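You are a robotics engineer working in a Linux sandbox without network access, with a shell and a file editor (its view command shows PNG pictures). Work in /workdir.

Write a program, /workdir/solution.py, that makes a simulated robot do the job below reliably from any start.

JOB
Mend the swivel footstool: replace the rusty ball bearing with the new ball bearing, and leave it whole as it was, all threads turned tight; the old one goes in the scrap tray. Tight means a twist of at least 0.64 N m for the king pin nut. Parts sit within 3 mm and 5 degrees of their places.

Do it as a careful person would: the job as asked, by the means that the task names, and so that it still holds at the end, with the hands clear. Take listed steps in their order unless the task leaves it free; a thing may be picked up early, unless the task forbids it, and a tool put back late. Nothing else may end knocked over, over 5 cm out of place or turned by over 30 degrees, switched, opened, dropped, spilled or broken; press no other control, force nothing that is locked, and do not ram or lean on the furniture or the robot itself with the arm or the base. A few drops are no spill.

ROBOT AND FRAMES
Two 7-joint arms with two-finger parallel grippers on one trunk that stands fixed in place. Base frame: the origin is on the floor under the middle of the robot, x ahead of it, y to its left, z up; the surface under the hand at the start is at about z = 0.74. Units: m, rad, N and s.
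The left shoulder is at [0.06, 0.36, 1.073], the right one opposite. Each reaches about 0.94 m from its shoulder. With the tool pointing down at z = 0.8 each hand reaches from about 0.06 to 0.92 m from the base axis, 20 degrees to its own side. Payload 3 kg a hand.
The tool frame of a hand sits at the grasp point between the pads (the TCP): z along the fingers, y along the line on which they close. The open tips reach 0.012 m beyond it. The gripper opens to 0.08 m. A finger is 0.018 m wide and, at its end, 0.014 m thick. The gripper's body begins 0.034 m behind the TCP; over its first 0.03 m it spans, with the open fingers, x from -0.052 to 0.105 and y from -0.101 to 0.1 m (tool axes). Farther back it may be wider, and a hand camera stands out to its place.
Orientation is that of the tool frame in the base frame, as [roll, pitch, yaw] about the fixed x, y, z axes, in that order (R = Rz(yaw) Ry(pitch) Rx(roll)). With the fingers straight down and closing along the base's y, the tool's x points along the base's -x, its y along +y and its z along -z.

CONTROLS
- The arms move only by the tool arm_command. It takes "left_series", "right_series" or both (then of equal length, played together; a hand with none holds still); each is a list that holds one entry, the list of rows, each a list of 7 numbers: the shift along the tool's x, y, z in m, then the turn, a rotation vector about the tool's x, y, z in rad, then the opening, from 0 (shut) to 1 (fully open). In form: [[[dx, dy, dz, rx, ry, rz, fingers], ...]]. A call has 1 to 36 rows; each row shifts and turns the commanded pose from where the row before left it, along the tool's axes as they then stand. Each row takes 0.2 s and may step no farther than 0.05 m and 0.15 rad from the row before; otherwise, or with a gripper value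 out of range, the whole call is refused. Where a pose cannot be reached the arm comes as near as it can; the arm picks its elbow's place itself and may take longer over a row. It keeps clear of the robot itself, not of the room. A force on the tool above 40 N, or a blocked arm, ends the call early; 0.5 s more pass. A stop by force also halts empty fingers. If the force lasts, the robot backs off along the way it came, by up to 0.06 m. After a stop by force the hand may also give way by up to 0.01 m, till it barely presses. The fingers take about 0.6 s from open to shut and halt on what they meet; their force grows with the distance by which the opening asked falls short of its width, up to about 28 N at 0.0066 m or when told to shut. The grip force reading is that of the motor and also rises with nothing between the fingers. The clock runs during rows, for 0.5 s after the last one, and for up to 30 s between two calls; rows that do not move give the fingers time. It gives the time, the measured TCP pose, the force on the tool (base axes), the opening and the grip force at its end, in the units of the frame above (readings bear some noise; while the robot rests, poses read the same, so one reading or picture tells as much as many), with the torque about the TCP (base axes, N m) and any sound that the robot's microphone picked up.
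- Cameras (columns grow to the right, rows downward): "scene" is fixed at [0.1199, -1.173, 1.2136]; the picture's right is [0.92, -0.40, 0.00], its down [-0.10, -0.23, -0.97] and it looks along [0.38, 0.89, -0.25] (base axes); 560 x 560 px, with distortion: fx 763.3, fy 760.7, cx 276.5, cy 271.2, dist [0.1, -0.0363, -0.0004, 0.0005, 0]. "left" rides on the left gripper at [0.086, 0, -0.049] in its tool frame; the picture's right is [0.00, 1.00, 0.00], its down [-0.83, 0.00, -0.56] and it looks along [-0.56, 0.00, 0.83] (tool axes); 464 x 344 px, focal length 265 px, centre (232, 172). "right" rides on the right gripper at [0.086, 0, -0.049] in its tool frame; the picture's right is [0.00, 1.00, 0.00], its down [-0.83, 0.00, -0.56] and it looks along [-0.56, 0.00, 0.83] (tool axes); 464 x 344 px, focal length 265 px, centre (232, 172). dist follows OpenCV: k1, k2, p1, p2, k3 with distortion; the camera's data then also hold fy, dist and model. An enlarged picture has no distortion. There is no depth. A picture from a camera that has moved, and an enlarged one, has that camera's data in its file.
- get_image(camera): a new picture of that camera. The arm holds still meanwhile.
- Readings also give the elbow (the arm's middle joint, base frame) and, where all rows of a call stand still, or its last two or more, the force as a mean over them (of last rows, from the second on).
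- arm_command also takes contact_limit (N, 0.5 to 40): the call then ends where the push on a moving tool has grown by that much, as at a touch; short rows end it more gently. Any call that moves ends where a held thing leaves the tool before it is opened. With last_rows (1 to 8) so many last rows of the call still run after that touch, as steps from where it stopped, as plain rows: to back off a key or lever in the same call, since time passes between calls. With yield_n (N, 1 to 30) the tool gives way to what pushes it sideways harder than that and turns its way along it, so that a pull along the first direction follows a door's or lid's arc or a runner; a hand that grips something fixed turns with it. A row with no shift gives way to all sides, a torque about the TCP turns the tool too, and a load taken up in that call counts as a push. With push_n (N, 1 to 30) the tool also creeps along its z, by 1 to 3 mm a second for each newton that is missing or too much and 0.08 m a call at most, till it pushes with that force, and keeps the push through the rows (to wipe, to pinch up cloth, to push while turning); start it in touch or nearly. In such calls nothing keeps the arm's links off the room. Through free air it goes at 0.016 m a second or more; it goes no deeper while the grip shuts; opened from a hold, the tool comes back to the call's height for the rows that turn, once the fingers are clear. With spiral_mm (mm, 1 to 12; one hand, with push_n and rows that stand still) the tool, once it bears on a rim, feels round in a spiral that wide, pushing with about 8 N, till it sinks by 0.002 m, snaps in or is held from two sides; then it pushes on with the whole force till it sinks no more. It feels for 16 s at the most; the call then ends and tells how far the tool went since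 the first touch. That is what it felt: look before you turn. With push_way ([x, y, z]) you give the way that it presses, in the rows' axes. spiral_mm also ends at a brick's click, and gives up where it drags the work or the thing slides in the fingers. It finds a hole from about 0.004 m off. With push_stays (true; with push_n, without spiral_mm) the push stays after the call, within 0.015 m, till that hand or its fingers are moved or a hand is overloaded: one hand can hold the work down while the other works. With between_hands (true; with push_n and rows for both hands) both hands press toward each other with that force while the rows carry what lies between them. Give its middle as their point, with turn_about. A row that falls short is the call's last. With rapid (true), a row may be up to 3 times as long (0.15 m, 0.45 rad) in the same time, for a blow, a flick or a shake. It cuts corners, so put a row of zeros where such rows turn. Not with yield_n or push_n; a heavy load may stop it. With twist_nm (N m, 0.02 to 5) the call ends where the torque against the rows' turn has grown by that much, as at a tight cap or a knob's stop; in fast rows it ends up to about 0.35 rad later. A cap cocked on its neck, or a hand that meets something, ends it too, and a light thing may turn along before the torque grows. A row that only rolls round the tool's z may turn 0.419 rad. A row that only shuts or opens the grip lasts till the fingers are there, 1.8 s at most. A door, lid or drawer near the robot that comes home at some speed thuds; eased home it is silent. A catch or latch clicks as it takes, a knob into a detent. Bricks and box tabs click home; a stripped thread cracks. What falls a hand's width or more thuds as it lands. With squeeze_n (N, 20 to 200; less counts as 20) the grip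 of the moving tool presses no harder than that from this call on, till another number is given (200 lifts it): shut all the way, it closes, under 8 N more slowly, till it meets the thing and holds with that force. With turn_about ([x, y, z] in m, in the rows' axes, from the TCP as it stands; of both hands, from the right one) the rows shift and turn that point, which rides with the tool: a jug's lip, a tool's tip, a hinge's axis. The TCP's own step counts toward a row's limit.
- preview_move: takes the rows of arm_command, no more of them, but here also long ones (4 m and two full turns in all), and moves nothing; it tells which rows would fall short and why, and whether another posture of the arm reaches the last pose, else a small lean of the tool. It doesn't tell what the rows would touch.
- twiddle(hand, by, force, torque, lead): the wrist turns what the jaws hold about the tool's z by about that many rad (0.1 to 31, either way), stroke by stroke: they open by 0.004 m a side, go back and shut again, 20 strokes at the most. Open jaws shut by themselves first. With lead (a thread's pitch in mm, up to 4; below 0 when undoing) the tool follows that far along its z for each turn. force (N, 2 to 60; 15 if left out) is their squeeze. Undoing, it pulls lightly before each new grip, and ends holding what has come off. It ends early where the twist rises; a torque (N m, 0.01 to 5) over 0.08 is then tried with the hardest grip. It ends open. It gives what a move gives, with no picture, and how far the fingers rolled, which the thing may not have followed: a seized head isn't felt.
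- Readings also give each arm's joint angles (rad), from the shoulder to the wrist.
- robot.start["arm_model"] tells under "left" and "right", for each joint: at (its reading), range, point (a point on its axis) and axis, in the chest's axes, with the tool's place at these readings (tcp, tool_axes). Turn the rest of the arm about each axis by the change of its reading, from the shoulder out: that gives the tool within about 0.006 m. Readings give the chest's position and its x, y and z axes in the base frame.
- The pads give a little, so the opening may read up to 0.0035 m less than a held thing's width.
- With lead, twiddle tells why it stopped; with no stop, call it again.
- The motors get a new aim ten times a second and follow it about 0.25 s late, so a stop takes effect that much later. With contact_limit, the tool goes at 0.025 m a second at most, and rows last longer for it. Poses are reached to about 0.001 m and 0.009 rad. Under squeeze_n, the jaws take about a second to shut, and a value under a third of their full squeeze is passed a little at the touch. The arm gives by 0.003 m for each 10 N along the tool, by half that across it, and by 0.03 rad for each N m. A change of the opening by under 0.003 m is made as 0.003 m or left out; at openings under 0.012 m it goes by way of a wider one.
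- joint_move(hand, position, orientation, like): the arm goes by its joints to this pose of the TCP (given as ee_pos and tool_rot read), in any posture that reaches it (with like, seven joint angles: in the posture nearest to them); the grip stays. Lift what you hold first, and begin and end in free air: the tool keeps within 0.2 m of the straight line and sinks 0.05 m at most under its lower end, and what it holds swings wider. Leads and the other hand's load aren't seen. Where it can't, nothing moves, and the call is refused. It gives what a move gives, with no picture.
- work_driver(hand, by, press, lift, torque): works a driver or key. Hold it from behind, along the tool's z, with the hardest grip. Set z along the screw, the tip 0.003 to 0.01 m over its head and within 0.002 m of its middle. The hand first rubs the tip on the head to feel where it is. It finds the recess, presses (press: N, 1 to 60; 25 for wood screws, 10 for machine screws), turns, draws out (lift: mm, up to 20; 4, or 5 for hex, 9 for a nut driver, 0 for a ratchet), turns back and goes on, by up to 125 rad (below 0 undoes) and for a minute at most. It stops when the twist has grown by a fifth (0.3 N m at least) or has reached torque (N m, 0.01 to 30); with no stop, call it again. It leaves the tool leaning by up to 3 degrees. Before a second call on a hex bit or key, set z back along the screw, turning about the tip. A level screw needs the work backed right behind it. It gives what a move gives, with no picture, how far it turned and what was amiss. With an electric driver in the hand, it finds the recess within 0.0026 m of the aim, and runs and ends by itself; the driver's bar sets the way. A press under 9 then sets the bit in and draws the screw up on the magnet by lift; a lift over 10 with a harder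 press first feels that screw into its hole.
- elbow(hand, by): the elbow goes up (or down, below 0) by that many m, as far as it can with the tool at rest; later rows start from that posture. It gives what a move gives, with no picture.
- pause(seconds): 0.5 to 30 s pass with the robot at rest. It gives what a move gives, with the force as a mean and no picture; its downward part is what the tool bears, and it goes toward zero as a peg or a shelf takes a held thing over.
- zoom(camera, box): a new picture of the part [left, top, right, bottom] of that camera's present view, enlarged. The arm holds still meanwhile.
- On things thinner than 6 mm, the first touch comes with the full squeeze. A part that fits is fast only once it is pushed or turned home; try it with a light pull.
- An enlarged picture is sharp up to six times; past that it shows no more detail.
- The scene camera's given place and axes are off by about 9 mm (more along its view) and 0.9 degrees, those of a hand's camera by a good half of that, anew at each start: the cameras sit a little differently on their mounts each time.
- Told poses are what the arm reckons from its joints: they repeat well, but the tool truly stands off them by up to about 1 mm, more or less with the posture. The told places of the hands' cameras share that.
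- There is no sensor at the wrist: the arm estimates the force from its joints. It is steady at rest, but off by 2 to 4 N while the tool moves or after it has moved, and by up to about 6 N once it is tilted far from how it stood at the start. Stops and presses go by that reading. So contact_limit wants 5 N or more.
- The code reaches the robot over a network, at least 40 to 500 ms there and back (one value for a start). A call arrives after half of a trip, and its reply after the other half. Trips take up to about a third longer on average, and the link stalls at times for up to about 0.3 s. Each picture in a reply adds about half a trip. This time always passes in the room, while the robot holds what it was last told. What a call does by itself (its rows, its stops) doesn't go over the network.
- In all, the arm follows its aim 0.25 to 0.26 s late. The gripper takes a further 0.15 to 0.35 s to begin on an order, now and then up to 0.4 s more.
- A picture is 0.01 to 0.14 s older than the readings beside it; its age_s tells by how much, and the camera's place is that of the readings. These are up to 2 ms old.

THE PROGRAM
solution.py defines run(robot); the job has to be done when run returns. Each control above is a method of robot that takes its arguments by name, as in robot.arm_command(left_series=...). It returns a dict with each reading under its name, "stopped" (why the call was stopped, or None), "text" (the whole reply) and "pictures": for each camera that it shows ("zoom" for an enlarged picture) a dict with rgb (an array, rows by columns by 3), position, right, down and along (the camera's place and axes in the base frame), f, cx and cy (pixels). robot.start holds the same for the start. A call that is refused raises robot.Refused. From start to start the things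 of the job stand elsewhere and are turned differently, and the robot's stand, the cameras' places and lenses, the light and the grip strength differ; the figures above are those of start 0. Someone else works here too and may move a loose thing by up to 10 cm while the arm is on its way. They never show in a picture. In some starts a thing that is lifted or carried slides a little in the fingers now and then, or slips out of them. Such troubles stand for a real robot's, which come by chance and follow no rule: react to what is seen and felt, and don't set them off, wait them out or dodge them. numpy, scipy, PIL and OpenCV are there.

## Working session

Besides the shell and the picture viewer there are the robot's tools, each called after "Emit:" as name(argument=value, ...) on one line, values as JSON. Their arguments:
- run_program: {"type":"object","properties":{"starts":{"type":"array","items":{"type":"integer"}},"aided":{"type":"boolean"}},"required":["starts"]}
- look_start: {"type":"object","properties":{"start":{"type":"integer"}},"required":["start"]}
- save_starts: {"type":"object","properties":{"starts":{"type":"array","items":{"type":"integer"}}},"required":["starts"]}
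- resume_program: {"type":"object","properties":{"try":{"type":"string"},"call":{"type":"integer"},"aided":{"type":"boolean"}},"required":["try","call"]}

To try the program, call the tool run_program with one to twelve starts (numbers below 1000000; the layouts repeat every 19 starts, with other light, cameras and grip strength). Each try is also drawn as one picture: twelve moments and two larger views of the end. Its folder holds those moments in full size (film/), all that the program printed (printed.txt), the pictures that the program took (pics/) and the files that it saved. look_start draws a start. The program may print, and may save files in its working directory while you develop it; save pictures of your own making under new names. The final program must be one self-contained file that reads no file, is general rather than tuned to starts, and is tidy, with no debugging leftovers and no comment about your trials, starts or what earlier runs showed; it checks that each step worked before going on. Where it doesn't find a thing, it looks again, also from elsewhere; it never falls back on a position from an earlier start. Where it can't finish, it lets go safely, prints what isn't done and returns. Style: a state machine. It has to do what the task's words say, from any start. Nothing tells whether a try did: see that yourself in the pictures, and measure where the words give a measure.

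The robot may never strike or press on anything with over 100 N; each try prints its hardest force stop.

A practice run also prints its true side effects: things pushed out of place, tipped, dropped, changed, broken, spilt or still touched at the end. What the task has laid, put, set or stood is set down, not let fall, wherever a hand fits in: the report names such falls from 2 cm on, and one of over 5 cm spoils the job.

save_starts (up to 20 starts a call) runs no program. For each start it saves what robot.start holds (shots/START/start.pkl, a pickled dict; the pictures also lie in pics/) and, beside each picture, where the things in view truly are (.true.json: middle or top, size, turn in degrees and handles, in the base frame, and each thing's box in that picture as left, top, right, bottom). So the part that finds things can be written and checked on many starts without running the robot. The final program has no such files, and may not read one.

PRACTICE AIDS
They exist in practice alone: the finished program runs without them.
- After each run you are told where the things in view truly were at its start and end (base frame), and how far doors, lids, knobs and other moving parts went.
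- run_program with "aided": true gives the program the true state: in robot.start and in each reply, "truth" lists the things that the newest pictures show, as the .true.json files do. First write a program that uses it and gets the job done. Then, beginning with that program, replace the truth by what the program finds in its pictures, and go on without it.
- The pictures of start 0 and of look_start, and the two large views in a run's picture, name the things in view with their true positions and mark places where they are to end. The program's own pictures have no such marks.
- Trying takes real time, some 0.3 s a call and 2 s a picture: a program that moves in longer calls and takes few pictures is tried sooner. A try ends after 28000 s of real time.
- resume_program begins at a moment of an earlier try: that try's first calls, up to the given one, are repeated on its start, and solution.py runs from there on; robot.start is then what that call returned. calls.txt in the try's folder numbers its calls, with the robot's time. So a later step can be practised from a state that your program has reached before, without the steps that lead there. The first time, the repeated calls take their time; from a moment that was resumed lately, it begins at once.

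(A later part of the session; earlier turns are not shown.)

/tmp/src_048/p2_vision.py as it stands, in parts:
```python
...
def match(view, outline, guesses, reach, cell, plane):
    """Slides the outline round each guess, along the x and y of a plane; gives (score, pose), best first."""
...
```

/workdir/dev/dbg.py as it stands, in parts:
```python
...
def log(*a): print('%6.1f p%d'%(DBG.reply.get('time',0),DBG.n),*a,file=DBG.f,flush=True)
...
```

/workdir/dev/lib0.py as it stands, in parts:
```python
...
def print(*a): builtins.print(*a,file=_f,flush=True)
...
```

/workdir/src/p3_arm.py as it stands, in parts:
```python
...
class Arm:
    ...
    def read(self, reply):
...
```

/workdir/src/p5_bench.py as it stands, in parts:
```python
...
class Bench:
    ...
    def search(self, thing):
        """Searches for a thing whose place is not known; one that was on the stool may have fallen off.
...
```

```bash
cd /workdir; for s in 89 108 127 95 114 102 103 101 96 98 93 92; do echo "== $s"; grep -a "SETBACK\|STUCK\|UNWIND\|SHORT" runs/050_start$s/log.txt | cut -c1-170 | head -24; done
```

```text
== 89
 209.6 p46 SETBACK the spanner slipped out of the fingers 
 309.1 p57 UNWIND left (518.9 348.7 938.9|119.2° t2.5) [ 1.85  0.18 -1.8   2.49  0.21  0.72  1.96]
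 313.1 p57 UNWINDING left (581.0 360.0 1100.2|0.3° t0.1) [ 2.19  0.17 -2.23  2.11  0.14  1.14 -0.1 ]
 313.1 p57 SETBACK it found no way there; nothing moved Traceback (most recent call last):
 313.1 p58 UNWIND left (581.0 360.0 1100.2|0.3° t0.1) [ 2.19  0.17 -2.23  2.11  0.14  1.14 -0.1 ]
 315.2 p58 UNWINDING left (579.2 359.6 1100.3|-0.2° t0.1) [ 2.25  0.16 -2.29  2.11  0.14  1.14 -0.11]
 327.6 p59 SETBACK the spanner slipped out of the fingers 
 405.7 p66 SETBACK the spanner slipped out of the fingers 
1293.2 p130 SETBACK the spanner slipped out of the fingers 
== 108
 258.0 p51 SETBACK the spanner slipped out of the fingers 
 268.2 p51 UNWIND left (515.8 349.7 952.9|119.7° t1.6) [ 1.94  0.26 -1.9   2.5   0.32  0.76  1.89]
 272.2 p51 UNWINDING left (580.4 360.0 1100.3|-0.2° t0.1) [ 2.22  0.16 -2.26  2.11  0.14  1.14 -0.11]
 322.4 p60 SETBACK the fingers missed the spanner 
 471.1 p76 SETBACK the cross is not where it was 
 917.1 p106 SETBACK the rusty bearing slipped out of the fingers 
 968.6 p113 SETBACK the new bearing slipped out of the fingers 
1250.0 p133 UNWIND left (554.8 294.8 938.3|171.7° t0.4) [-0.76  0.09  0.89  2.38 -0.09  0.71 -3.09]
1255.5 p133 UNWINDING left (579.9 359.8 1099.7|0.3° t0.1) [-0.93 -0.17  0.89  2.11  0.14  1.14 -0.1 ]
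1383.7 p144 SETBACK the spanner slipped out of the fingers 
== 127
 313.4 p52 UNWIND left (518.8 347.9 936.9|119.0° t2.2) [ 1.85  0.17 -1.8   2.5   0.21  0.71  1.96]
 317.7 p52 UNWINDING left (580.0 360.6 1100.6|-0.2° t0.1) [ 2.22  0.17 -2.26  2.11  0.14  1.14 -0.11]
 317.7 p52 SETBACK it found no way there; nothing moved Traceback (most recent call last):
 317.7 p53 UNWIND left (580.0 360.6 1100.6|-0.2° t0.1) [ 2.22  0.17 -2.26  2.11  0.14  1.14 -0.11]
 319.8 p53 UNWINDING left (580.1 359.4 1100.0|0.3° t0.1) [ 2.21  0.17 -2.25  2.11  0.14  1.14 -0.1 ]
 319.8 p53 SETBACK it found no way there; nothing moved Traceback (most recent call last):
 319.8 p54 UNWIND left (580.1 359.4 1100.0|0.3° t0.1) [ 2.21  0.17 -2.25  2.11  0.14  1.14 -0.1 ]
 321.7 p54 UNWINDING left (579.7 360.0 1100.4|-0.0° t0.3) [ 2.21  0.17 -2.26  2.12  0.15  1.13 -0.11]
 321.7 p54 SETBACK it found no way there; nothing moved Traceback (most recent call last):
 321.7 p55 UNWIND left (579.7 360.0 1100.4|-0.0° t0.3) [ 2.21  0.17 -2.26  2.12  0.15  1.13 -0.11]
 323.6 p55 UNWINDING left (579.7 360.2 1099.3|-0.0° t0.2) [ 2.21  0.16 -2.25  2.11  0.14  1.14 -0.11]
 323.6 p55 SETBACK it found no way there; nothing moved Traceback (most recent call last):
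 323.6 p56 UNWIND left (579.7 360.2 1099.3|-0.0° t0.2) [ 2.21  0.16 -2.25  2.11  0.14  1.14 -0.11]
 325.6 p56 UNWINDING left (579.8 360.2 1099.9|0.0° t0.3) [ 2.21  0.17 -2.25  2.12  0.15  1.13 -0.11]
 325.6 p56 SETBACK it found no way there; nothing moved Traceback (most recent call last):
 325.6 p57 UNWIND left (579.8 360.2 1099.9|0.0° t0.3) [ 2.21  0.17 -2.25  2.12  0.15  1.13 -0.11]
 327.4 p57 UNWINDING left (580.8 359.9 1100.1|-0.0° t0.2) [ 2.21  0.16 -2.25  2.11  0.14  1.14 -0.1 ]
 327.4 p57 SETBACK it found no way there; nothing moved Traceback (most recent call last):
 327.4 p58 UNWIND left (580.8 359.9 1100.1|-0.0° t0.2) [ 2.21  0.16 -2.25  2.11  0.14  1.14 -0.1 ]
 329.4 p58 UNWINDING left (579.9 359.2 1100.5|-0.0° t0.2) [ 2.21  0.17 -2.25  2.11  0.14  1.15 -0.11]
 329.4 p58 SETBACK it found no way there; nothing moved Traceback (most recent call last):
 329.4 p59 UNWIND left (579.9 359.2 1100.5|-0.0° t0.2) [ 2.21  0.17 -2.25  2.11  0.14  1.15 -0.11]
 331.3 p59 UNWINDING left (579.7 360.6 1099.6|0.0° t0.6) [ 2.21  0.17 -2.26  2.12  0.16  1.13 -0.12]
 331.3 p59 SETBACK it found no way there; nothing moved Traceback (most recent call last):
== 95
 585.2 p63 UNWIND left (577.9 166.2 938.5|114.2° t0.5) [ 1.31  0.34 -0.98  2.17  0.4   0.82  2.07]
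 589.1 p63 UNWINDING left (579.8 360.4 1100.0|0.3° t0.3) [ 1.22 -0.27 -1.14  2.11 -0.27  1.16  0.21]
 743.5 p77 SETBACK the rusty bearing is not where it was 
 951.4 p99 UNWIND left (577.1 166.8 941.4|144.4° t0.3) [-0.61  0.33  0.98  2.18 -0.37  0.81 -3.15]
 957.8 p99 UNWINDING left (579.1 360.9 1099.2|0.0° t0.4) [-0.83 -0.15  0.79  2.12  0.13  1.13 -0.1 ]
== 114
 598.2 p60 UNWIND left (459.6 319.5 935.1|84.5° t0.1) [ 1.06 -0.36 -1.02  2.68 -0.47  0.72  1.92]
 601.5 p60 UNWINDING left (578.9 360.7 1100.2|-0.3° t0.1) [ 1.48 -0.55 -1.29  2.09 -0.56  1.27  0.41]
 911.2 p88 UNWIND left (581.6 160.6 942.1|144.1° t0.4) [-0.72  0.44  1.12  2.15 -0.53  0.86 -3.04]
 917.6 p88 UNWINDING left (579.8 360.3 1099.5|0.1° t0.1) [-1.01 -0.18  0.96  2.11  0.17  1.14 -0.13]
1170.0 p101 UNWIND right (418.5 -1.8 967.2|45.1° t0.0) [-0.1   0.03  0.89  2.33 -0.04  0.79  0.02]
1172.9 p101 UNWINDING right (579.2 -360.6 1099.8|-0.0° t0.3) [-0.44 -0.12  0.42  2.12  0.06  1.13 -0.04]
== 102
 520.8 p58 UNWIND left (583.7 172.2 934.0|120.5° t0.4) [ 1.41  0.45 -1.1   2.15  0.55  0.86  2.07]
 524.8 p58 UNWINDING left (579.7 360.6 1101.0|0.4° t0.1) [ 1.38 -0.41 -1.25  2.1  -0.41  1.21  0.32]
 815.1 p88 UNWIND left (582.4 172.8 940.9|145.6° t0.3) [-0.84  0.56  1.25  2.15 -0.69  0.93 -2.93]
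 821.3 p88 UNWINDING left (578.6 358.7 1101.1|0.3° t0.1) [-1.36 -0.39  1.24  2.1   0.4   1.2  -0.29]
1003.8 p97 SETBACK the spanner slipped out of the fingers 
1118.0 p109 SETBACK the spanner slipped out of the fingers 
== 103
 277.3 p51 SETBACK the spanner slipped out of the fingers 
 287.7 p51 UNWIND left (525.3 326.4 944.1|117.6° t2.1) [ 1.87  0.17 -1.78  2.47  0.2   0.74  1.98]
 291.6 p51 UNWINDING left (580.1 360.5 1099.8|0.0° t0.1) [ 2.21  0.17 -2.25  2.12  0.15  1.14 -0.11]
 436.8 p69 UNWIND left (613.8 288.6 937.2|30.2° t1.7) [ 1.06  0.34 -0.94  2.18  0.37  0.77  0.41]
 439.1 p69 UNWINDING left (580.1 359.1 1100.7|0.2° t0.4) [ 1.1  -0.22 -1.04  2.11 -0.21  1.15  0.17]
 657.5 p77 UNWIND left (586.8 231.8 938.1|124.0° t0.1) [ 1.35  0.38 -1.13  2.21  0.47  0.82  2.07]
 661.5 p77 UNWINDING left (580.2 361.3 1100.2|0.2° t0.4) [ 1.37 -0.38 -1.25  2.09 -0.38  1.2   0.29]
 737.6 p79 UNWIND left (586.7 232.7 933.8|124.7° t0.1) [ 1.34  0.39 -1.12  2.21  0.49  0.82  2.07]
 741.7 p79 UNWINDING left (579.5 360.3 1100.6|0.3° t0.1) [ 1.38 -0.4  -1.25  2.1  -0.4   1.2   0.31]
 862.3 p91 SETBACK the rusty bearing is not where it was 
 905.7 p97 UNWIND left (440.5 479.8 1059.9|0.0° t0.1) [ 0.49 -0.6  -0.74  2.53 -0.44  1.12  0.05]
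 907.7 p97 UNWINDING left (580.1 359.5 1100.7|0.0° t0.1) [ 0.77 -0.14 -0.74  2.11 -0.1   1.14  0.08]
1184.8 p115 UNWIND left (585.7 232.1 938.7|136.7° t0.3) [-0.61  0.24  0.86  2.23 -0.28  0.77 -3.46]
1191.2 p115 UNWINDING left (580.3 359.8 1100.4|0.2° t0.2) [-0.72 -0.14  0.69  2.12  0.1   1.13 -0.07]
1433.2 p137 UNWIND left (440.0 480.5 1059.8|0.2° t0.2) [ 0.37 -0.55 -0.63  2.54 -0.35  1.08 -0.01]
1435.0 p137 UNWINDING left (579.8 359.3 1099.4|0.1° t0.2) [ 0.57 -0.12 -0.55  2.12 -0.07  1.13  0.06]
== 101
 275.7 p51 UNWIND left (497.1 414.1 938.2|129.5° t1.8) [ 1.76  0.3  -1.85  2.54  0.41  0.75  1.85]
 279.9 p51 UNWINDING left (580.2 359.8 1100.7|0.0° t0.1) [ 2.16  0.18 -2.21  2.11  0.16  1.14 -0.12]
 279.9 p51 SETBACK it found no way there; nothing moved Traceback (most recent call last):
 279.9 p51 UNWIND left (580.2 359.8 1100.7|0.0° t0.1) [ 2.16  0.18 -2.21  2.11  0.16  1.14 -0.12]
 281.0 p51 UNWINDING left (580.0 360.2 1100.0|0.1° t0.1) [ 2.16  0.18 -2.2   2.11  0.16  1.14 -0.12]
== 96
 330.4 p51 UNWIND left (506.1 340.8 938.1|120.3° t2.0) [ 1.88  0.28 -1.81  2.52  0.37  0.76  1.87]
 335.4 p51 UNWINDING left (580.5 360.2 1099.7|0.4° t0.1) [ 2.2   0.17 -2.25  2.11  0.14  1.14 -0.1 ]
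 999.0 p89 UNWIND left (571.4 246.1 942.2|135.5° t0.8) [-0.66  0.17  0.87  2.29 -0.17  0.75 -3.58]
1005.9 p89 UNWINDING left (579.1 359.4 1100.0|-0.2° t0.2) [-0.81 -0.15  0.77  2.12  0.12  1.13 -0.09]
== 98
 217.1 p47 SETBACK the jaw did not go onto the nut 
 221.7 p50 SETBACK the nut is not where it was 
1021.2 p169 UNWIND left (593.6 279.6 937.9|134.7° t0.5) [-0.72  0.25  0.87  2.23 -0.26  0.77 -3.6 ]
1027.8 p169 UNWINDING left (579.2 360.7 1099.7|0.2° t0.4) [-0.78 -0.15  0.74  2.12  0.11  1.13 -0.08]
== 93
 583.0 p67 SETBACK the fingers missed the rusty bearing 
 590.7 p68 SETBACK the rusty bearing is not where it was 
== 92
 300.6 p51 UNWIND left (554.8 404.5 939.0|126.6° t2.0) [ 0.82  0.09 -0.9   2.37  0.06  0.74  2.08]
 304.8 p51 UNWINDING left (580.0 359.8 1100.7|0.4° t0.1) [ 1.03 -0.2  -0.98  2.11 -0.18  1.15  0.14]
```

```bash
cd /workdir && grep -a "" runs/050_start108/log.txt | grep -av "JOINTS\|tint\|other way\|ELBOW" | awk '$1>150 && $1<520' | cut -c1-200 | head -120
```

```text
 152.8 p41 sight left base (582.6 253.6 769.2|-39.1° t0.8) q0.70 off [-0.8 -1.8 -0.8] TRUE(584 255 812 -39.0° tilt 0)
 152.8 p41 STATE loosen_nut call 107 real 209 rss 117
 154.4 p42 sight left cross (583.6 255.5 875.7|-39.7° t0.2) q0.85 off [ 0.3  0.1 -0.1] TRUE(584 255 871 -40.0° tilt 0)
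 161.6 p43 sight right spanner (503.2 -216.4 746.4|-80.4° t0.0) q0.81 off [ 0.1 -0.4  0. ] TRUE(487 -126 745 -80.0° tilt 1)
 166.3 p43 lowered False -0.2 tips 1.3
 167.9 p43 closed on spanner 0.0175 21.0 (-82.3 -2.6 -7.0|-179.9° t0.1) [-1.   1.7  0.5]
 176.7 p44 grip spanner (-81.9 -3.1 -6.9|-179.9° t0.1) q0.87 slide [ 0.4 -0.6  0. ] 0.1° w 0.0175 TRUE(468 11 785 -137.0° tilt 1)
 180.6 p44 set down spanner False -0.2 (401.0 -52.3 746.4|-137.5° t0.0)
 184.9 p45 sight right spanner (400.6 -52.6 746.2|-137.1° t0.2) q0.97 off [ 0.1  0.  -0.2] TRUE(467 11 745 -137.0° tilt 1)
 195.2 p46 sight left spanner (400.3 -51.3 746.9|-137.7° t0.5) q0.97 off [-0.3  1.3  0.5] TRUE(467 11 745 -137.0° tilt 1)
 199.9 p46 lowered False 0.0 tips 1.5
 201.5 p46 closed on spanner 0.0175 20.7 (-81.6 -2.3 -7.4|180.0° t0.1) [-0.9 -1.7 -0.5]
 204.1 p46 STATE loosen_nut call 137 real 266 rss 117
 206.1 p47 grip spanner (-83.0 -3.0 -6.4|179.5° t0.6) q0.86 slide [-1.3 -1.4  0. ] 0.6° w 0.0175 TRUE(467 9 930 -137.0° tilt 1)
 206.1 p47 strokes [(48, 25), (-12, 45)] failed 0
 210.2 p48 sight left nut (583.7 255.4 884.2|21.2° t0.3) q0.89 off [ 0.3 -0.  -0.6] TRUE(584 255 880 -39.0° tilt 0)
 210.2 p48 strokes [(48, 25), (-12, 45)] failed 0
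 214.1 p49 grip spanner (-83.4 -2.9 -5.1|179.5° t1.4) q0.98 slide [-0.4  0.1  0. ] 0.9° w 0.0175 TRUE(564 368 898 -83.0° tilt 2)
 227.2 p49 weave 4.9 [-1.6 -0.6 -1. ]
 228.6 p49 jaw in 1.3 [-1.4  3.3 -1.6]
 228.6 p50 grip spanner (-83.5 -2.7 -4.9|179.4° t1.6) q0.90 slide [0.  0.1 0. ] 0.1° w 0.0175 TRUE(572 348 883 -84.0° tilt 3)
 228.6 p50 jaw offset [-0.38  1.31  0.17] turn -0.1
 237.4 p50 steady True (532.5 194.3 889.3|49.4° t37.9) (532.6 193.8 890.7|49.5° t38.0) 0.5362684344869248
 239.7 p50 press [-5.2 -8.3 23.2] [-4.93 -4.94 34.  ] (532.2 194.0 887.1|49.4° t38.4) (533.7 195.7 876.0|49.4° t37.9)
 241.1 p50 press [ -6.2 -10.   29.8] [-4.93 -4.94 34.  ] (532.2 194.1 886.8|49.4° t38.6) (533.2 195.1 870.9|49.4° t37.9)
 242.2 p50 press [-4.6 -7.2 34.2] [-4.93 -4.94 34.  ] (532.1 194.0 886.6|49.4° t39.0) (532.2 193.9 868.4|49.4° t37.9)
 251.3 p50 twists [0.   0.57 1.44 1.53 1.38 1.18 0.97 0.92 0.85] to 25.2° right [-1.6 -5.5 31.8] widths [0.  0.3 0.3 0.3 0.3 0.  0.  0. ]
 252.3 p50 eased 0.0175 [ 0.3  3.5 -1. ] [-0.26 -0.02 -0.18]
 252.3 p51 grip spanner (-83.3 -2.4 -6.6|179.4° t0.5) q0.96 slide [0.  0.5 0. ] -1.0° w 0.0175 TRUE(536 335 885 -60.0° tilt 3)
 252.3 p51 slid [-1.93  0.71]
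 255.5 p51 drawn [14.4 -8.9 -1.2]
 258.0 p51 left STOP stopped in row 8 (left hand): the held thing left the tool; the commanded pose is now the measured one (515.8 349.9 923.0|119.7° t1.6) [-0.8 -0.9 -0.1]
 258.0 p51 SETBACK the spanner slipped out of the fingers 
 258.0 p51 STATE recover call 172 real 401 rss 117
 268.2 p51 UNWIND left (515.8 349.7 952.9|119.7° t1.6) [ 1.94  0.26 -1.9   2.5   0.32  0.76  1.89]
 272.2 p51 UNWINDING left (580.4 360.0 1100.3|-0.2° t0.1) [ 2.22  0.16 -2.26  2.11  0.14  1.14 -0.11]
 282.6 p52 candidates spanner [('(466.3 448.8 751.8|-23.2° t0.4)', 0.5), ('(466.3 448.8 751.9|-23.2° t0.4)', 0.5)]
 282.6 p53 sight left spanner (468.4 445.9 761.4|-25.8° t0.5) q0.46 off [ 2.  -2.9  9.6] TRUE(529 341 874 -59.0° tilt 5)
 282.6 p54 sight left spanner (464.8 447.9 761.8|121.3° t2.6) q0.50 off [-0.1  0.1 -1.5] TRUE(529 341 874 -59.0° tilt 5)
 282.6 p55 sight left spanner (618.7 263.8 749.5|52.4° t0.9) q0.41 off [ 0.5 -0.6 -2.6] TRUE(529 341 874 -59.0° tilt 5)
 282.6 p55 candidates spanner [('(467.0 442.0 753.2|122.5° t42.4)', 0.6), ('(467.0 442.0 753.0|122.7° t42.6)', 0.6)]
 282.6 p56 sight left spanner (466.7 442.8 747.5|122.7° t41.9) q0.63 off [-0.3  0.8 -5.8] TRUE(529 341 874 -59.0° tilt 5)
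 292.7 p57 sight left spanner (464.1 455.5 746.9|119.9° t46.0) q0.13 off [-2.6 12.6 -0.5] TRUE(529 341 874 -59.0° tilt 5)
 295.1 p58 sight left spanner (575.7 264.8 889.7|-58.1° t44.1) q0.68 off [  2.7  -7.1 -18.5] TRUE(529 341 874 -59.0° tilt 5)
 297.9 p59 sight left spanner (568.7 272.6 898.0|-58.4° t45.8) q0.90 off [-7.1  7.8  8.2] TRUE(529 341 874 -59.0° tilt 5)
 297.9 p59 both views (575.7 264.9 892.0|-57.8° t38.5) [0.53 0.68] low 23.3
 303.9 p60 sight left cross (581.0 259.8 875.9|-37.0° t0.3) q0.77 off [-0.8  3.7  0.1] TRUE(581 260 871 -37.0° tilt 0)
 303.9 p60 STATE tidy call 201 real 455 rss 117
 303.9 p60 pinch left (578.2 260.9 901.7|-58.4° t0.0) along 6 of (575.7 264.9 892.0|-57.8° t38.5)
 317.3 p60 lowered False -0.9 tips 148.7
 319.2 p60 closed on spanner 0.0 16.7 (-4.7 -0.3 -8.9|0.7° t38.6) [ 0.4 -1.5 -0.2]
 322.4 p60 SETBACK the fingers missed the spanner 
 322.4 p60 STATE recover call 208 real 476 rss 117
 328.5 p61 candidates spanner [('(590.0 348.1 769.3|-56.0° t1.1)', 0.47), ('(591.6 345.0 771.2|-55.4° t2.2)', 0.46)]
 328.5 p62 sight left spanner (590.4 347.0 771.9|-54.2° t1.8) q0.44 off [ 0.4 -1.1  2.6] TRUE(529 341 874 -59.0° tilt 5)
 328.5 p62 candidates spanner [('(585.2 270.5 865.5|-66.0° t35.7)', 0.61), ('(585.8 271.1 863.9|-65.5° t36.3)', 0.57)]
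 328.5 p63 sight left spanner (586.7 271.2 862.1|-66.2° t34.5) q0.70 off [ 1.5  0.7 -3.3] TRUE(529 341 874 -59.0° tilt 5)
 338.9 p64 sight left spanner (574.1 262.1 890.3|-63.4° t29.5) q0.79 off [-12.6  -9.1  28.2] TRUE(529 341 874 -59.0° tilt 5)
 338.9 p64 both views (573.0 260.9 898.2|-63.7° t14.8) [0.91 0.69] low 104.7
 342.1 p65 sight left cross (581.0 259.9 875.8|-37.1° t0.2) q0.73 off [ 0.   0.1 -0. ] TRUE(581 260 871 -37.0° tilt 0)
 342.1 p65 STATE tidy call 221 real 503 rss 117
 342.1 p65 pinch left (527.1 350.9 873.5|-63.0° t0.0) along -104 of (573.0 260.9 898.2|-63.7° t14.8)
 355.0 p65 lowered False -1.1 tips 120.4
 356.6 p65 closed on spanner 0.0171 21.4 (101.0 -0.1 25.5|-0.4° t14.6) [-0.2 -0.6  1.4]
 365.2 p65 peek 230 [([0.72, 0.515, 0.896], 13.0, 56)]
 376.5 p65 arc 114 of 118 (598.0 485.7 769.1|13.1° t0.3) [-0.6 -1.7 -0.3]
 377.9 p65 left STOP stopped in row 4 (left hand): the force on the tool passed its limit at 40 N (the readings are from after the stop); the commanded pose is now the mea (595.7 484.8 762.1|13.3° t17
 377.9 p65 laid out stopped in row 4 (left hand): the force on the tool passed its limit at 40 N (the readings are from after the stop); the commanded pose is now the measured one (595.7 484.8 762.1|1
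 382.1 p65 STATE recover call 237 real 559 rss 117
 388.6 p66 candidates spanner [('(699.4 509.4 747.4|10.9° t2.1)', 0.77), ('(699.4 509.4 747.4|10.9° t2.1)', 0.77)]
 388.6 p67 sight left spanner (699.1 509.5 747.9|10.7° t3.2) q0.77 off [-0.4  0.1  0.5] TRUE(609 492 745 11.0° tilt 1)
 399.2 p68 sight left spanner (697.4 509.0 750.9|11.1° t2.4) q0.78 off [-1.7 -0.5  3. ] TRUE(609 492 745 11.0° tilt 1)
 399.2 p68 both views (698.6 509.2 748.4|10.8° t13.3) [0.9  0.73] low -3.1
 404.0 p69 sight left cross (571.9 260.5 876.4|-38.6° t0.1) q0.07 off [-9.1  0.7  0.6] TRUE(556 295 871 -32.0° tilt 0)
 404.0 p70 sight left cross (576.2 282.0 874.9|-31.6° t0.6) q0.35 off [-4.8 22.3 -0.9] TRUE(556 295 871 -32.0° tilt 0)
 404.0 p70 STATE tidy call 254 real 585 rss 117
 404.0 p70 pinch left (635.7 497.2 753.6|10.9° t0.0) along -64 of (698.6 509.2 748.4|10.8° t13.3)
 419.6 p70 lowered False 0.0 tips 1.4
 421.2 p70 closed on spanner 0.0185 20.9 (63.7 -0.1 -5.2|-0.3° t12.9) [ 0.2 -1.4  0.8]
 433.4 p70 peek 265 [([0.753, 0.521, 0.902], -166.0, 14)]
 445.2 p70 arc 130 of 135 (598.4 485.4 773.0|-166.8° t0.2) [-0.7 -0.1  0.5]
 447.0 p70 laid out None (595.9 485.3 754.2|-166.8° t0.2) (595.0 485.0 753.6|-166.9° t0.0) 0.0185 [ 0.4 -0.9 -1.1]
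 451.3 p70 STATE recover call 272 real 637 rss 117
 463.7 p71 candidates spanner [('(536.4 467.7 747.8|-166.3° t0.1)', 0.74), ('(536.4 467.7 747.9|-166.3° t0.1)', 0.74)]
 463.7 p72 sight left spanner (536.1 467.8 747.1|-166.4° t0.3) q0.86 off [-0.3  0.1 -0.8] TRUE(624 491 745 -166.0° tilt 1)
 469.5 p73 sight left cross (571.9 260.3 876.3|-38.8° t0.2) q0.06 off [-9.1  0.6  0.5] TRUE(556 295 871 -32.0° tilt 0)
 469.5 p74 sight left cross (576.2 281.8 875.1|-31.7° t0.8) q0.35 off [-4.8 22.  -0.7] TRUE(556 295 871 -32.0° tilt 0)
 469.5 p74 STATE tidy call 284 real 658 rss 117
 469.5 p74 STATE loosen_nut call 284 real 658 rss 117
 471.1 p75 sight left cross (572.3 260.3 877.6|-41.9° t0.4) q0.06 off [-8.6  0.5  1.8] TRUE(556 295 871 -32.0° tilt 0)
 471.1 p76 sight left cross (578.3 280.6 875.2|-31.6° t0.6) q0.36 off [-2.7 20.9 -0.5] TRUE(556 295 871 -32.0° tilt 0)
 471.1 p76 SETBACK the cross is not where it was 
 471.1 p76 STATE recover call 287 real 661 rss 117
 472.7 p77 sight left cross (572.5 261.3 874.4|50.8° t0.3) q0.06 off [-8.5  1.5 -1.4] TRUE(556 295 871 -32.0° tilt 0)
 480.3 p78 candidates cross [('(554.4 294.2 876.2|58.4° t0.3)', 0.88), ('(554.4 294.2 876.2|58.4° t0.3)', 0.88)]
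 480.3 p79 sight left cross (554.5 294.3 876.3|58.4° t0.2) q0.86 off [0.1 0.  0.1] TRUE(556 295 871 -32.0° tilt 0)
 487.5 p80 sight left cross (555.6 294.5 876.0|58.4° t0.1) q0.76 off [1.1 0.3 0.2] TRUE(556 295 871 -32.0° tilt 0)
 487.5 p80 STATE tidy call 299 real 679 rss 117
 487.5 p80 STATE loosen_nut call 299 real 679 rss 117
 487.5 p81 sight left cross (555.5 294.5 876.0|58.3° t0.2) q0.76 off [1.1 0.3 0.2] TRUE(556 295 871 -32.0° tilt 0)
 491.0 p82 sight left spanner (535.2 467.5 747.1|-166.4° t0.4) q0.78 off [-0.9 -0.2  0.7] TRUE(624 491 745 -166.0° tilt 1)
 501.5 p82 lowered False 0.5 tips 2.0
 503.1 p82 closed on spanner 0.0175 20.8 (-81.5 -2.4 -7.1|179.9° t0.4) [-1.3 -0.8  1.3]
 505.6 p82 STATE loosen_nut call 309 real 696 rss 117
 507.6 p83 grip spanner (-81.6 -2.5 -5.4|180.0° t1.6) q0.81 slide [ 0. -0.  0.] 1.2° w 0.0175 TRUE(624 491 929 -166.0° tilt 1)
 507.6 p83 strokes [(38, 29), (-22, 45)] failed 1
 510.6 p84 sight left nut (556.4 294.8 884.3|48.6° t0.4) q0.85 off [1.9 0.6 0.2] TRUE(556 295 880 -11.0° tilt 0)
 510.6 p84 strokes [(6, 45)] failed 1
 514.5 p85 grip spanner (-81.4 -2.6 -5.9|-180.0° t1.3) q0.83 slide [ 0.2 -0.   0. ] -0.4° w 0.0175 TRUE(602 400 899 -116.0° tilt 2)
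```

```bash
cd /workdir && python3 - <<'E'
import glob,re,numpy as np
num=lambda s:[float(x) for x in re.findall(r'-?\d+\.?\d*',s)]
turns=[]
for d in sorted(glob.glob('runs/046_*')+glob.glob('runs/050_*')):
    L=open(d+'/log.txt',errors='ignore').read().splitlines()
    for i,l in enumerate(L):
        if ' twists ' in l:
            tw=num(l.split('twists')[1].split(']')[0]); ang=re.search(r'to ([\d.]+)',l).group(1)
            rest=L[i+1:i+22]; t0=float(l.split()[0])
            rest=[r for r in rest if re.match(r' *\d+\.\d p',r) and float(r.split()[0])<t0+22]
            dr=[r for r in rest if ' drawn ' in r]; f=np.linalg.norm(num(dr[0].split('drawn')[1])[:2]) if dr else -1
            st=[x for x in L[:i] if 'STATE' in x][-1].split()[3]
            tu=[r.split('turn')[1] for r in rest if 'jaw offset' in r]
            sb=[r.split('SETBACK')[1][:40]+'@%.0f'%(float(r.split()[0])-t0) for r in rest if 'SETBACK' in r]
            if tu and st=='tighten_nut': turns.append(float(tu[0]))
            if f>5 or f<0 or sb or st=='loosen_nut' and tw[-1]>0.55: print(d[5:],st[:7],'ang',ang,'end',tw[-1],'drawn %.1f'%f,tu[:1],sb)
print('turn after easing (tighten):',np.round(np.percentile(turns,[0,10,50,90,100]),1),len(turns))
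E
sed -n 56,73p src/p1_*.py; grep -n "class Spanner" -A62 src/p1_*.py
```

```text
046_start64 tighten ang 17.2 end 1.44 drawn 1.7 [] [' the right arm was stopped: stopped in r@16', ' the spanner slipped out of the fingers @17']
046_start64 tighten ang 10.3 end 1.32 drawn 22.3 [] [' the spanner slipped out of the fingers @7']
046_start76 tighten ang 16.0 end 1.23 drawn 1.4 [] [' the right arm fell short of its way @14', ' the right arm fell short of its way @21']
046_start76 tighten ang 13.8 end 1.28 drawn 1.9 [] [' the right arm fell short of its way @13', ' the right arm fell short of its way @20']
046_start78 loosen_ ang 45.0 end 0.52 drawn -1.0 [] [' the left arm was stopped: stopped in ro@3']
046_start78 loosen_ ang 16.2 end 0.19 drawn 1.3 [] [' the spanner slipped out of the fingers @20']
050_start102 tighten ang 22.3 end 1.41 drawn 2.0 [' -2.1'] [' the spanner slipped out of the fingers @22']
050_start103 loosen_ ang 27.0 end 0.72 drawn 13.6 [] [' the spanner slipped out of the fingers @6']
050_start108 loosen_ ang 25.2 end 0.85 drawn 16.9 [] [' the spanner slipped out of the fingers @7']
050_start89 loosen_ ang 25.2 end 0.46 drawn 1.7 [] [' it found no way there; nothing moved Tr@21']
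050_start95 loosen_ ang 13.8 end 1.42 drawn 3.9 [] []
turn after easing (tighten): [-3.9 -3.5 -3.  -1.5 -1.3] 21
JAW_TURN = radians(16)
JAW_CURVES = moved([line((-5, 8.9), (13.7, 8.9), 14), line((-5, -8.9), (13.7, -8.9), 14),
                    line((-9.3, 1.5), (-5, 8.9), 5), line((-9.3, -1.5), (-5, -8.9), 5),
                    arc(19.3, 42, (-1.85, 0), (50, 310))], pose(yaw=JAW_TURN))
JAW = outline(JAW_CURVES + moved([arc(19.3, 20, (-1.85, 0), (115, 215))], pose(yaw=JAW_TURN)), slack=0.4)
SHANK = [line((x0, side * w0 - 2.3), (x1, side * w1 - 2.3), count, z=-2) for side in (-1, 1)
         for x0, w0, x1, w1, count in ((-165, 7.6, -100, 8.2, 16), (-100, 8.2, -40, 9, 14), (-40, 9, -22, 11.2, 5))]
SPANNER = outline(JAW_CURVES + SHANK + [arc(14, 22, (-185, -2.3), z=4), arc(9.8, 16, (-185, -2.3), z=4)], slack=1.0)
TRAY_SIDES = [line((-60, -50), (60, -50), 16), line((60, -50), (60, 50), 14)]
TRAY = outline(repeated(TRAY_SIDES + [lower_edge(side, 25) for side in TRAY_SIDES]
                        + [line((-57, -47), (57, -47), 16), line((57, -47), (57, 47), 14)], 2), slack=1.0)


def disc(radius, bore, thickness):
    rim = arc(radius, 56)
    return outline([rim, lower_edge(rim, thickness), arc(bore, 28)])


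178:class Spanner(Thing):
179-    """The spanner, whose jaw points to the other side when it has fallen on its back."""
180-
181-    MIDDLE = -0.085
182-
183-    def __init__(self):
184-        super().__init__("spanner", SPANNER, 0.0064, 0.0015, 2 * pi,
185-                         [(0, 0.035), (-0.08, 0.045), (-0.13, 0.035), (-0.18, 0.03)],
186-                         grips=[pose(-0.082, -0.0023, 0.007, pi)], width=0.018, standoff=0.12, detail=JAW,
187-                         tumbles=[*product((10, 22), (0, 180)), *product((30, 55), (90, 270))])
188-        self.jaw_turn, self.least_width = JAW_TURN, 0.002
189-
190-    def propped_rests(self, cell):
191-        return self.all_round([pose(0.085, pitch=radians(tilt)) @ rolled(radians(roll)) @ pose(yaw=end) @ pose(0.092)
192-                               for tilt in (35, 47) for end in (0, pi) for roll in (0, -40, 40, -85, 85)], cell)
193-
194-    def turn_over(self):
195-        self.shape, self.detail = carried(self.shape, MIRROR), carried(self.detail, MIRROR)
196-        self.grips, self.jaw_turn = [MIRROR @ self.grips[0] @ MIRROR], -self.jaw_turn
197-
198-    def makeshift_grips(self):
199-        return []
200-
201-    def width_at(self, along):
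202-        """What the fingers span when they close across it this far from the jaw."""
203-        return np.ptp(self.shape.points[np.abs(self.shape.points[:, 0] - along) < 0.011, 1])
204-
205-    def hold_at(self, along):
206-        self.grips = [pose(np.clip(along, -0.09, -0.072), *self.grips[0][1:3, 3], pi)]
207-
208-    def balance(self, droop):
209-        """Moves the grip along the shank, toward the end that has sunk."""
210-        self.hold_at(self.grips[0][0, 3] - math.copysign(0.005, droop))
211-
212-    def stand_on_edge(self, x, y, z, yaw):
213-        """Notes that it stands on edge, with its middle at this point."""
214-        self.place = pose(x, y, z, yaw) @ rolled(pi / 2) @ pose(-self.MIDDLE)
215-
216-
```

```bash
cd /workdir && grep -a "" runs/050_start98/log.txt | grep -av "JOINTS\|tint\|other way\|ELBOW" | awk '$1>165 && $1<262' | cut -c1-190 | head -50; echo; grep -a "" runs/050_start103/log.txt | grep -av "JOINTS\|tint\|other way\|ELBOW" | awk '$1>262 && $1<320' | cut -c1-190 | head -30; grep -a "badly" -B6 runs/050_start127/log.txt | cut -c1-190 | tail -8
```

```text
 166.2 p43 STATE loosen_nut call 114 real 232 rss 117
 168.2 p44 grip spanner (-82.3 -3.0 -4.2|-179.7° t1.5) q0.90 slide [-0.2 -0.3  0. ] 1.5° w 0.0174 TRUE(588 -25 928 -108.0° tilt 1)
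 168.2 p44 strokes [(-42, 45), (18, 45)] failed 0
 172.7 p45 sight left nut (606.3 280.5 884.1|52.5° t0.1) q0.75 off [ 0.4 -0.7 -0.6] TRUE(606 281 880 -8.0° tilt 0)
 172.7 p45 strokes [(-42, 45), (18, 45)] failed 0
 176.2 p46 grip spanner (-82.0 -3.2 -4.7|179.7° t1.2) q0.90 slide [ 0.3 -1.   0. ] -0.3° w 0.0174 TRUE(720 302 899 -173.0° tilt 3)
 184.7 p46 weave 16.9 [-0.6  0.3 -2.9]
 191.4 p46 weave 15.7 [ 2.   0.9 -2.4]
 204.3 p46 weave 6.9 [ 6.   3.1 -1.6]
 211.8 p46 jaw in 5.5 [-0.2  0.6 -4.6]
 211.8 p47 grip spanner (-80.5 -2.6 -4.5|179.1° t1.3) q0.96 slide [ 1.5 -0.2  0. ] 0.1° w 0.0176 TRUE(703 297 885 -173.0° tilt 3)
 211.8 p47 jaw offset [ 7.24 -2.    1.48] turn -1.0
 214.9 p47 drawn [-0.4 -0.3 -2.1]
 217.1 p47 SETBACK the jaw did not go onto the nut 
 217.1 p47 STATE recover call 142 real 326 rss 117
 217.1 p47 STATE tidy call 142 real 326 rss 117
 217.1 p47 STATE loosen_nut call 142 real 326 rss 117
 217.1 p47 STATE loosen_nut call 142 real 326 rss 117
 218.1 p48 grip spanner (-80.5 -2.8 -4.6|179.3° t1.2) q0.92 slide [ 1.5 -0.1  0. ] 0.0° w 0.0176 TRUE(732 309 929 -173.0° tilt 3)
 218.1 p48 strokes [(-41, 45), (19, 45)] failed 1
 221.7 p49 sight left nut (602.5 279.8 884.2|13.5° t0.3) q0.21 off [-3.8 -0.7  0.1] TRUE(594 279 880 -6.0° tilt 0)
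 221.7 p50 sight left nut (605.4 298.4 883.9|46.8° t0.2) q0.20 off [-0.9 17.8 -0.3] TRUE(594 279 880 -6.0° tilt 0)
 221.7 p50 SETBACK the nut is not where it was 
 221.7 p50 STATE recover call 148 real 335 rss 117
 226.9 p51 sight left nut (599.5 281.1 888.7|0.5° t0.2) q0.08 off [-6.8  0.6  4. ] 
 230.1 p60 candidates nut [('(637.9 102.8 874.4|8.6° t0.5)', 0.27), ('(418.0 187.1 895.6|59.5° t0.6)', 0.26)]
 238.7 p69 candidates nut [('(491.7 101.2 875.7|3.1° t0.6)', 0.32), ('(498.2 106.5 897.8|56.4° t0.3)', 0.25)]
 249.3 p78 candidates nut [('(646.0 309.1 872.8|23.3° t0.5)', 0.24)]
 257.5 p87 candidates nut [('(717.4 306.5 920.5|23.7° t1.0)', 0.3), ('(710.7 136.3 875.1|-2.8° t1.8)', 0.29)]

 270.9 p50 twists [0.   1.18 1.55 1.47 1.53 1.26 0.9  0.69 0.72] to 27.0° right [-3.7 -4.8 32.4] widths [0.  0.2 0.7 0.4 0.2 0.2 0.  0. ]
 271.9 p50 eased 0.0174 [-2.1 -0.6  0.1] [ 0.11  0.08 -0.24]
 271.9 p51 grip spanner (-82.6 -2.8 -4.6|178.7° t2.1) q0.95 slide [ 0.3 -0.3  0. ] 0.5° w 0.0174 TRUE(543 312 883 -62.0° tilt 2)
 271.9 p51 slid [-2.22  1.81]
 275.1 p51 drawn [11.7 -6.9 -0.5]
 277.3 p51 left STOP stopped in row 6 (left hand): the held thing left the tool; the commanded pose is now the measured one (524.9 326.4 914.5|117.6° t2.1) [ 0.3  0.1 -0.1]
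 277.3 p51 SETBACK the spanner slipped out of the fingers 
 277.3 p51 STATE recover call 179 real 423 rss 117
 287.7 p51 UNWIND left (525.3 326.4 944.1|117.6° t2.1) [ 1.87  0.17 -1.78  2.47  0.2   0.74  1.98]
 291.6 p51 UNWINDING left (580.1 360.5 1099.8|0.0° t0.1) [ 2.21  0.17 -2.25  2.12  0.15  1.14 -0.11]
 300.4 p52 candidates spanner [('(582.5 253.3 777.9|-60.5° t1.7)', 0.45), ('(489.3 423.8 726.0|-18.5° t0.6)', 0.44)]
 300.4 p53 sight left spanner (580.0 245.1 796.2|-60.8° t3.7) q0.58 off [-2.5 -8.2 18.3] TRUE(540 315 871 -61.0° tilt 11)
 300.4 p54 sight left spanner (490.1 420.3 737.2|-19.1° t0.5) q0.49 off [ 0.8 -3.5 11.2] TRUE(540 315 871 -61.0° tilt 11)
 300.4 p55 sight left spanner (631.0 166.4 743.7|-60.6° t1.5) q0.36 off [-2.9 -8.  -1.4] TRUE(540 315 871 -61.0° tilt 11)
 300.4 p55 candidates spanner [('(492.5 418.6 735.0|118.5° t43.5)', 0.54), ('(494.2 413.9 749.6|112.2° t44.5)', 0.52)]
 300.4 p56 sight left spanner (488.5 416.5 730.0|116.5° t43.3) q0.60 off [-4.  -2.2 -5. ] TRUE(540 315 871 -61.0° tilt 11)
 311.0 p57 sight left spanner (486.2 414.4 759.0|116.9° t54.0) q0.15 off [-2.3 -2.  28.9] TRUE(540 315 871 -61.0° tilt 11)
 315.1 p58 sight left spanner (583.1 238.2 894.0|-32.6° t46.3) q0.44 off [ 0.8 -0.5 -3.3] TRUE(540 315 871 -61.0° tilt 11)
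 315.1 p59 sight left spanner (493.8 149.6 823.2|-111.2° t45.2) q0.42 off [ 4.1 -1.6  2.6] TRUE(540 315 871 -61.0° tilt 11)
 315.1 p59 candidates spanner [('(583.7 238.1 896.2|-63.2° t18.4)', 0.79), ('(583.7 238.1 896.2|-63.2° t18.4)', 0.79)]
 315.1 p60 sight left spanner (583.7 237.1 894.8|-62.8° t17.0) q0.93 off [ 0.1 -1.  -1.4] TRUE(540 315 871 -61.0° tilt 11)
 360.7 p74 JOINTS left (580.3 359.6 1099.3|0.0° t0.0) [ 2.2   0.17 -2.24  2.11  0.15  1.14 -0.11]
 360.7 p74 UNWINDING left (580.3 359.6 1099.3|0.0° t0.0) [ 2.2   0.17 -2.24  2.11  0.15  1.14 -0.11]
 369.8 p75 grip spanner (-76.1 -2.2 4.0|179.4° t7.6) q0.18 slide [ 5.   0.3 -0.1] 5.5° w 0.0172 TRUE(608 468 783 -168.0° tilt 2)
 373.9 p75 set down spanner False 1.6 (531.0 451.3 746.4|-169.0° t0.0)
 378.7 p76 other way spanner 0.90 against 0.95
 378.7 p76 sight left spanner (517.6 449.6 748.2|-168.9° t0.0) q0.95 off [-13.5  -1.7   1.8] TRUE(607 468 745 -168.0° tilt 1)
 378.7 p76 SETBACK the spanner sits badly in the fingers 
```

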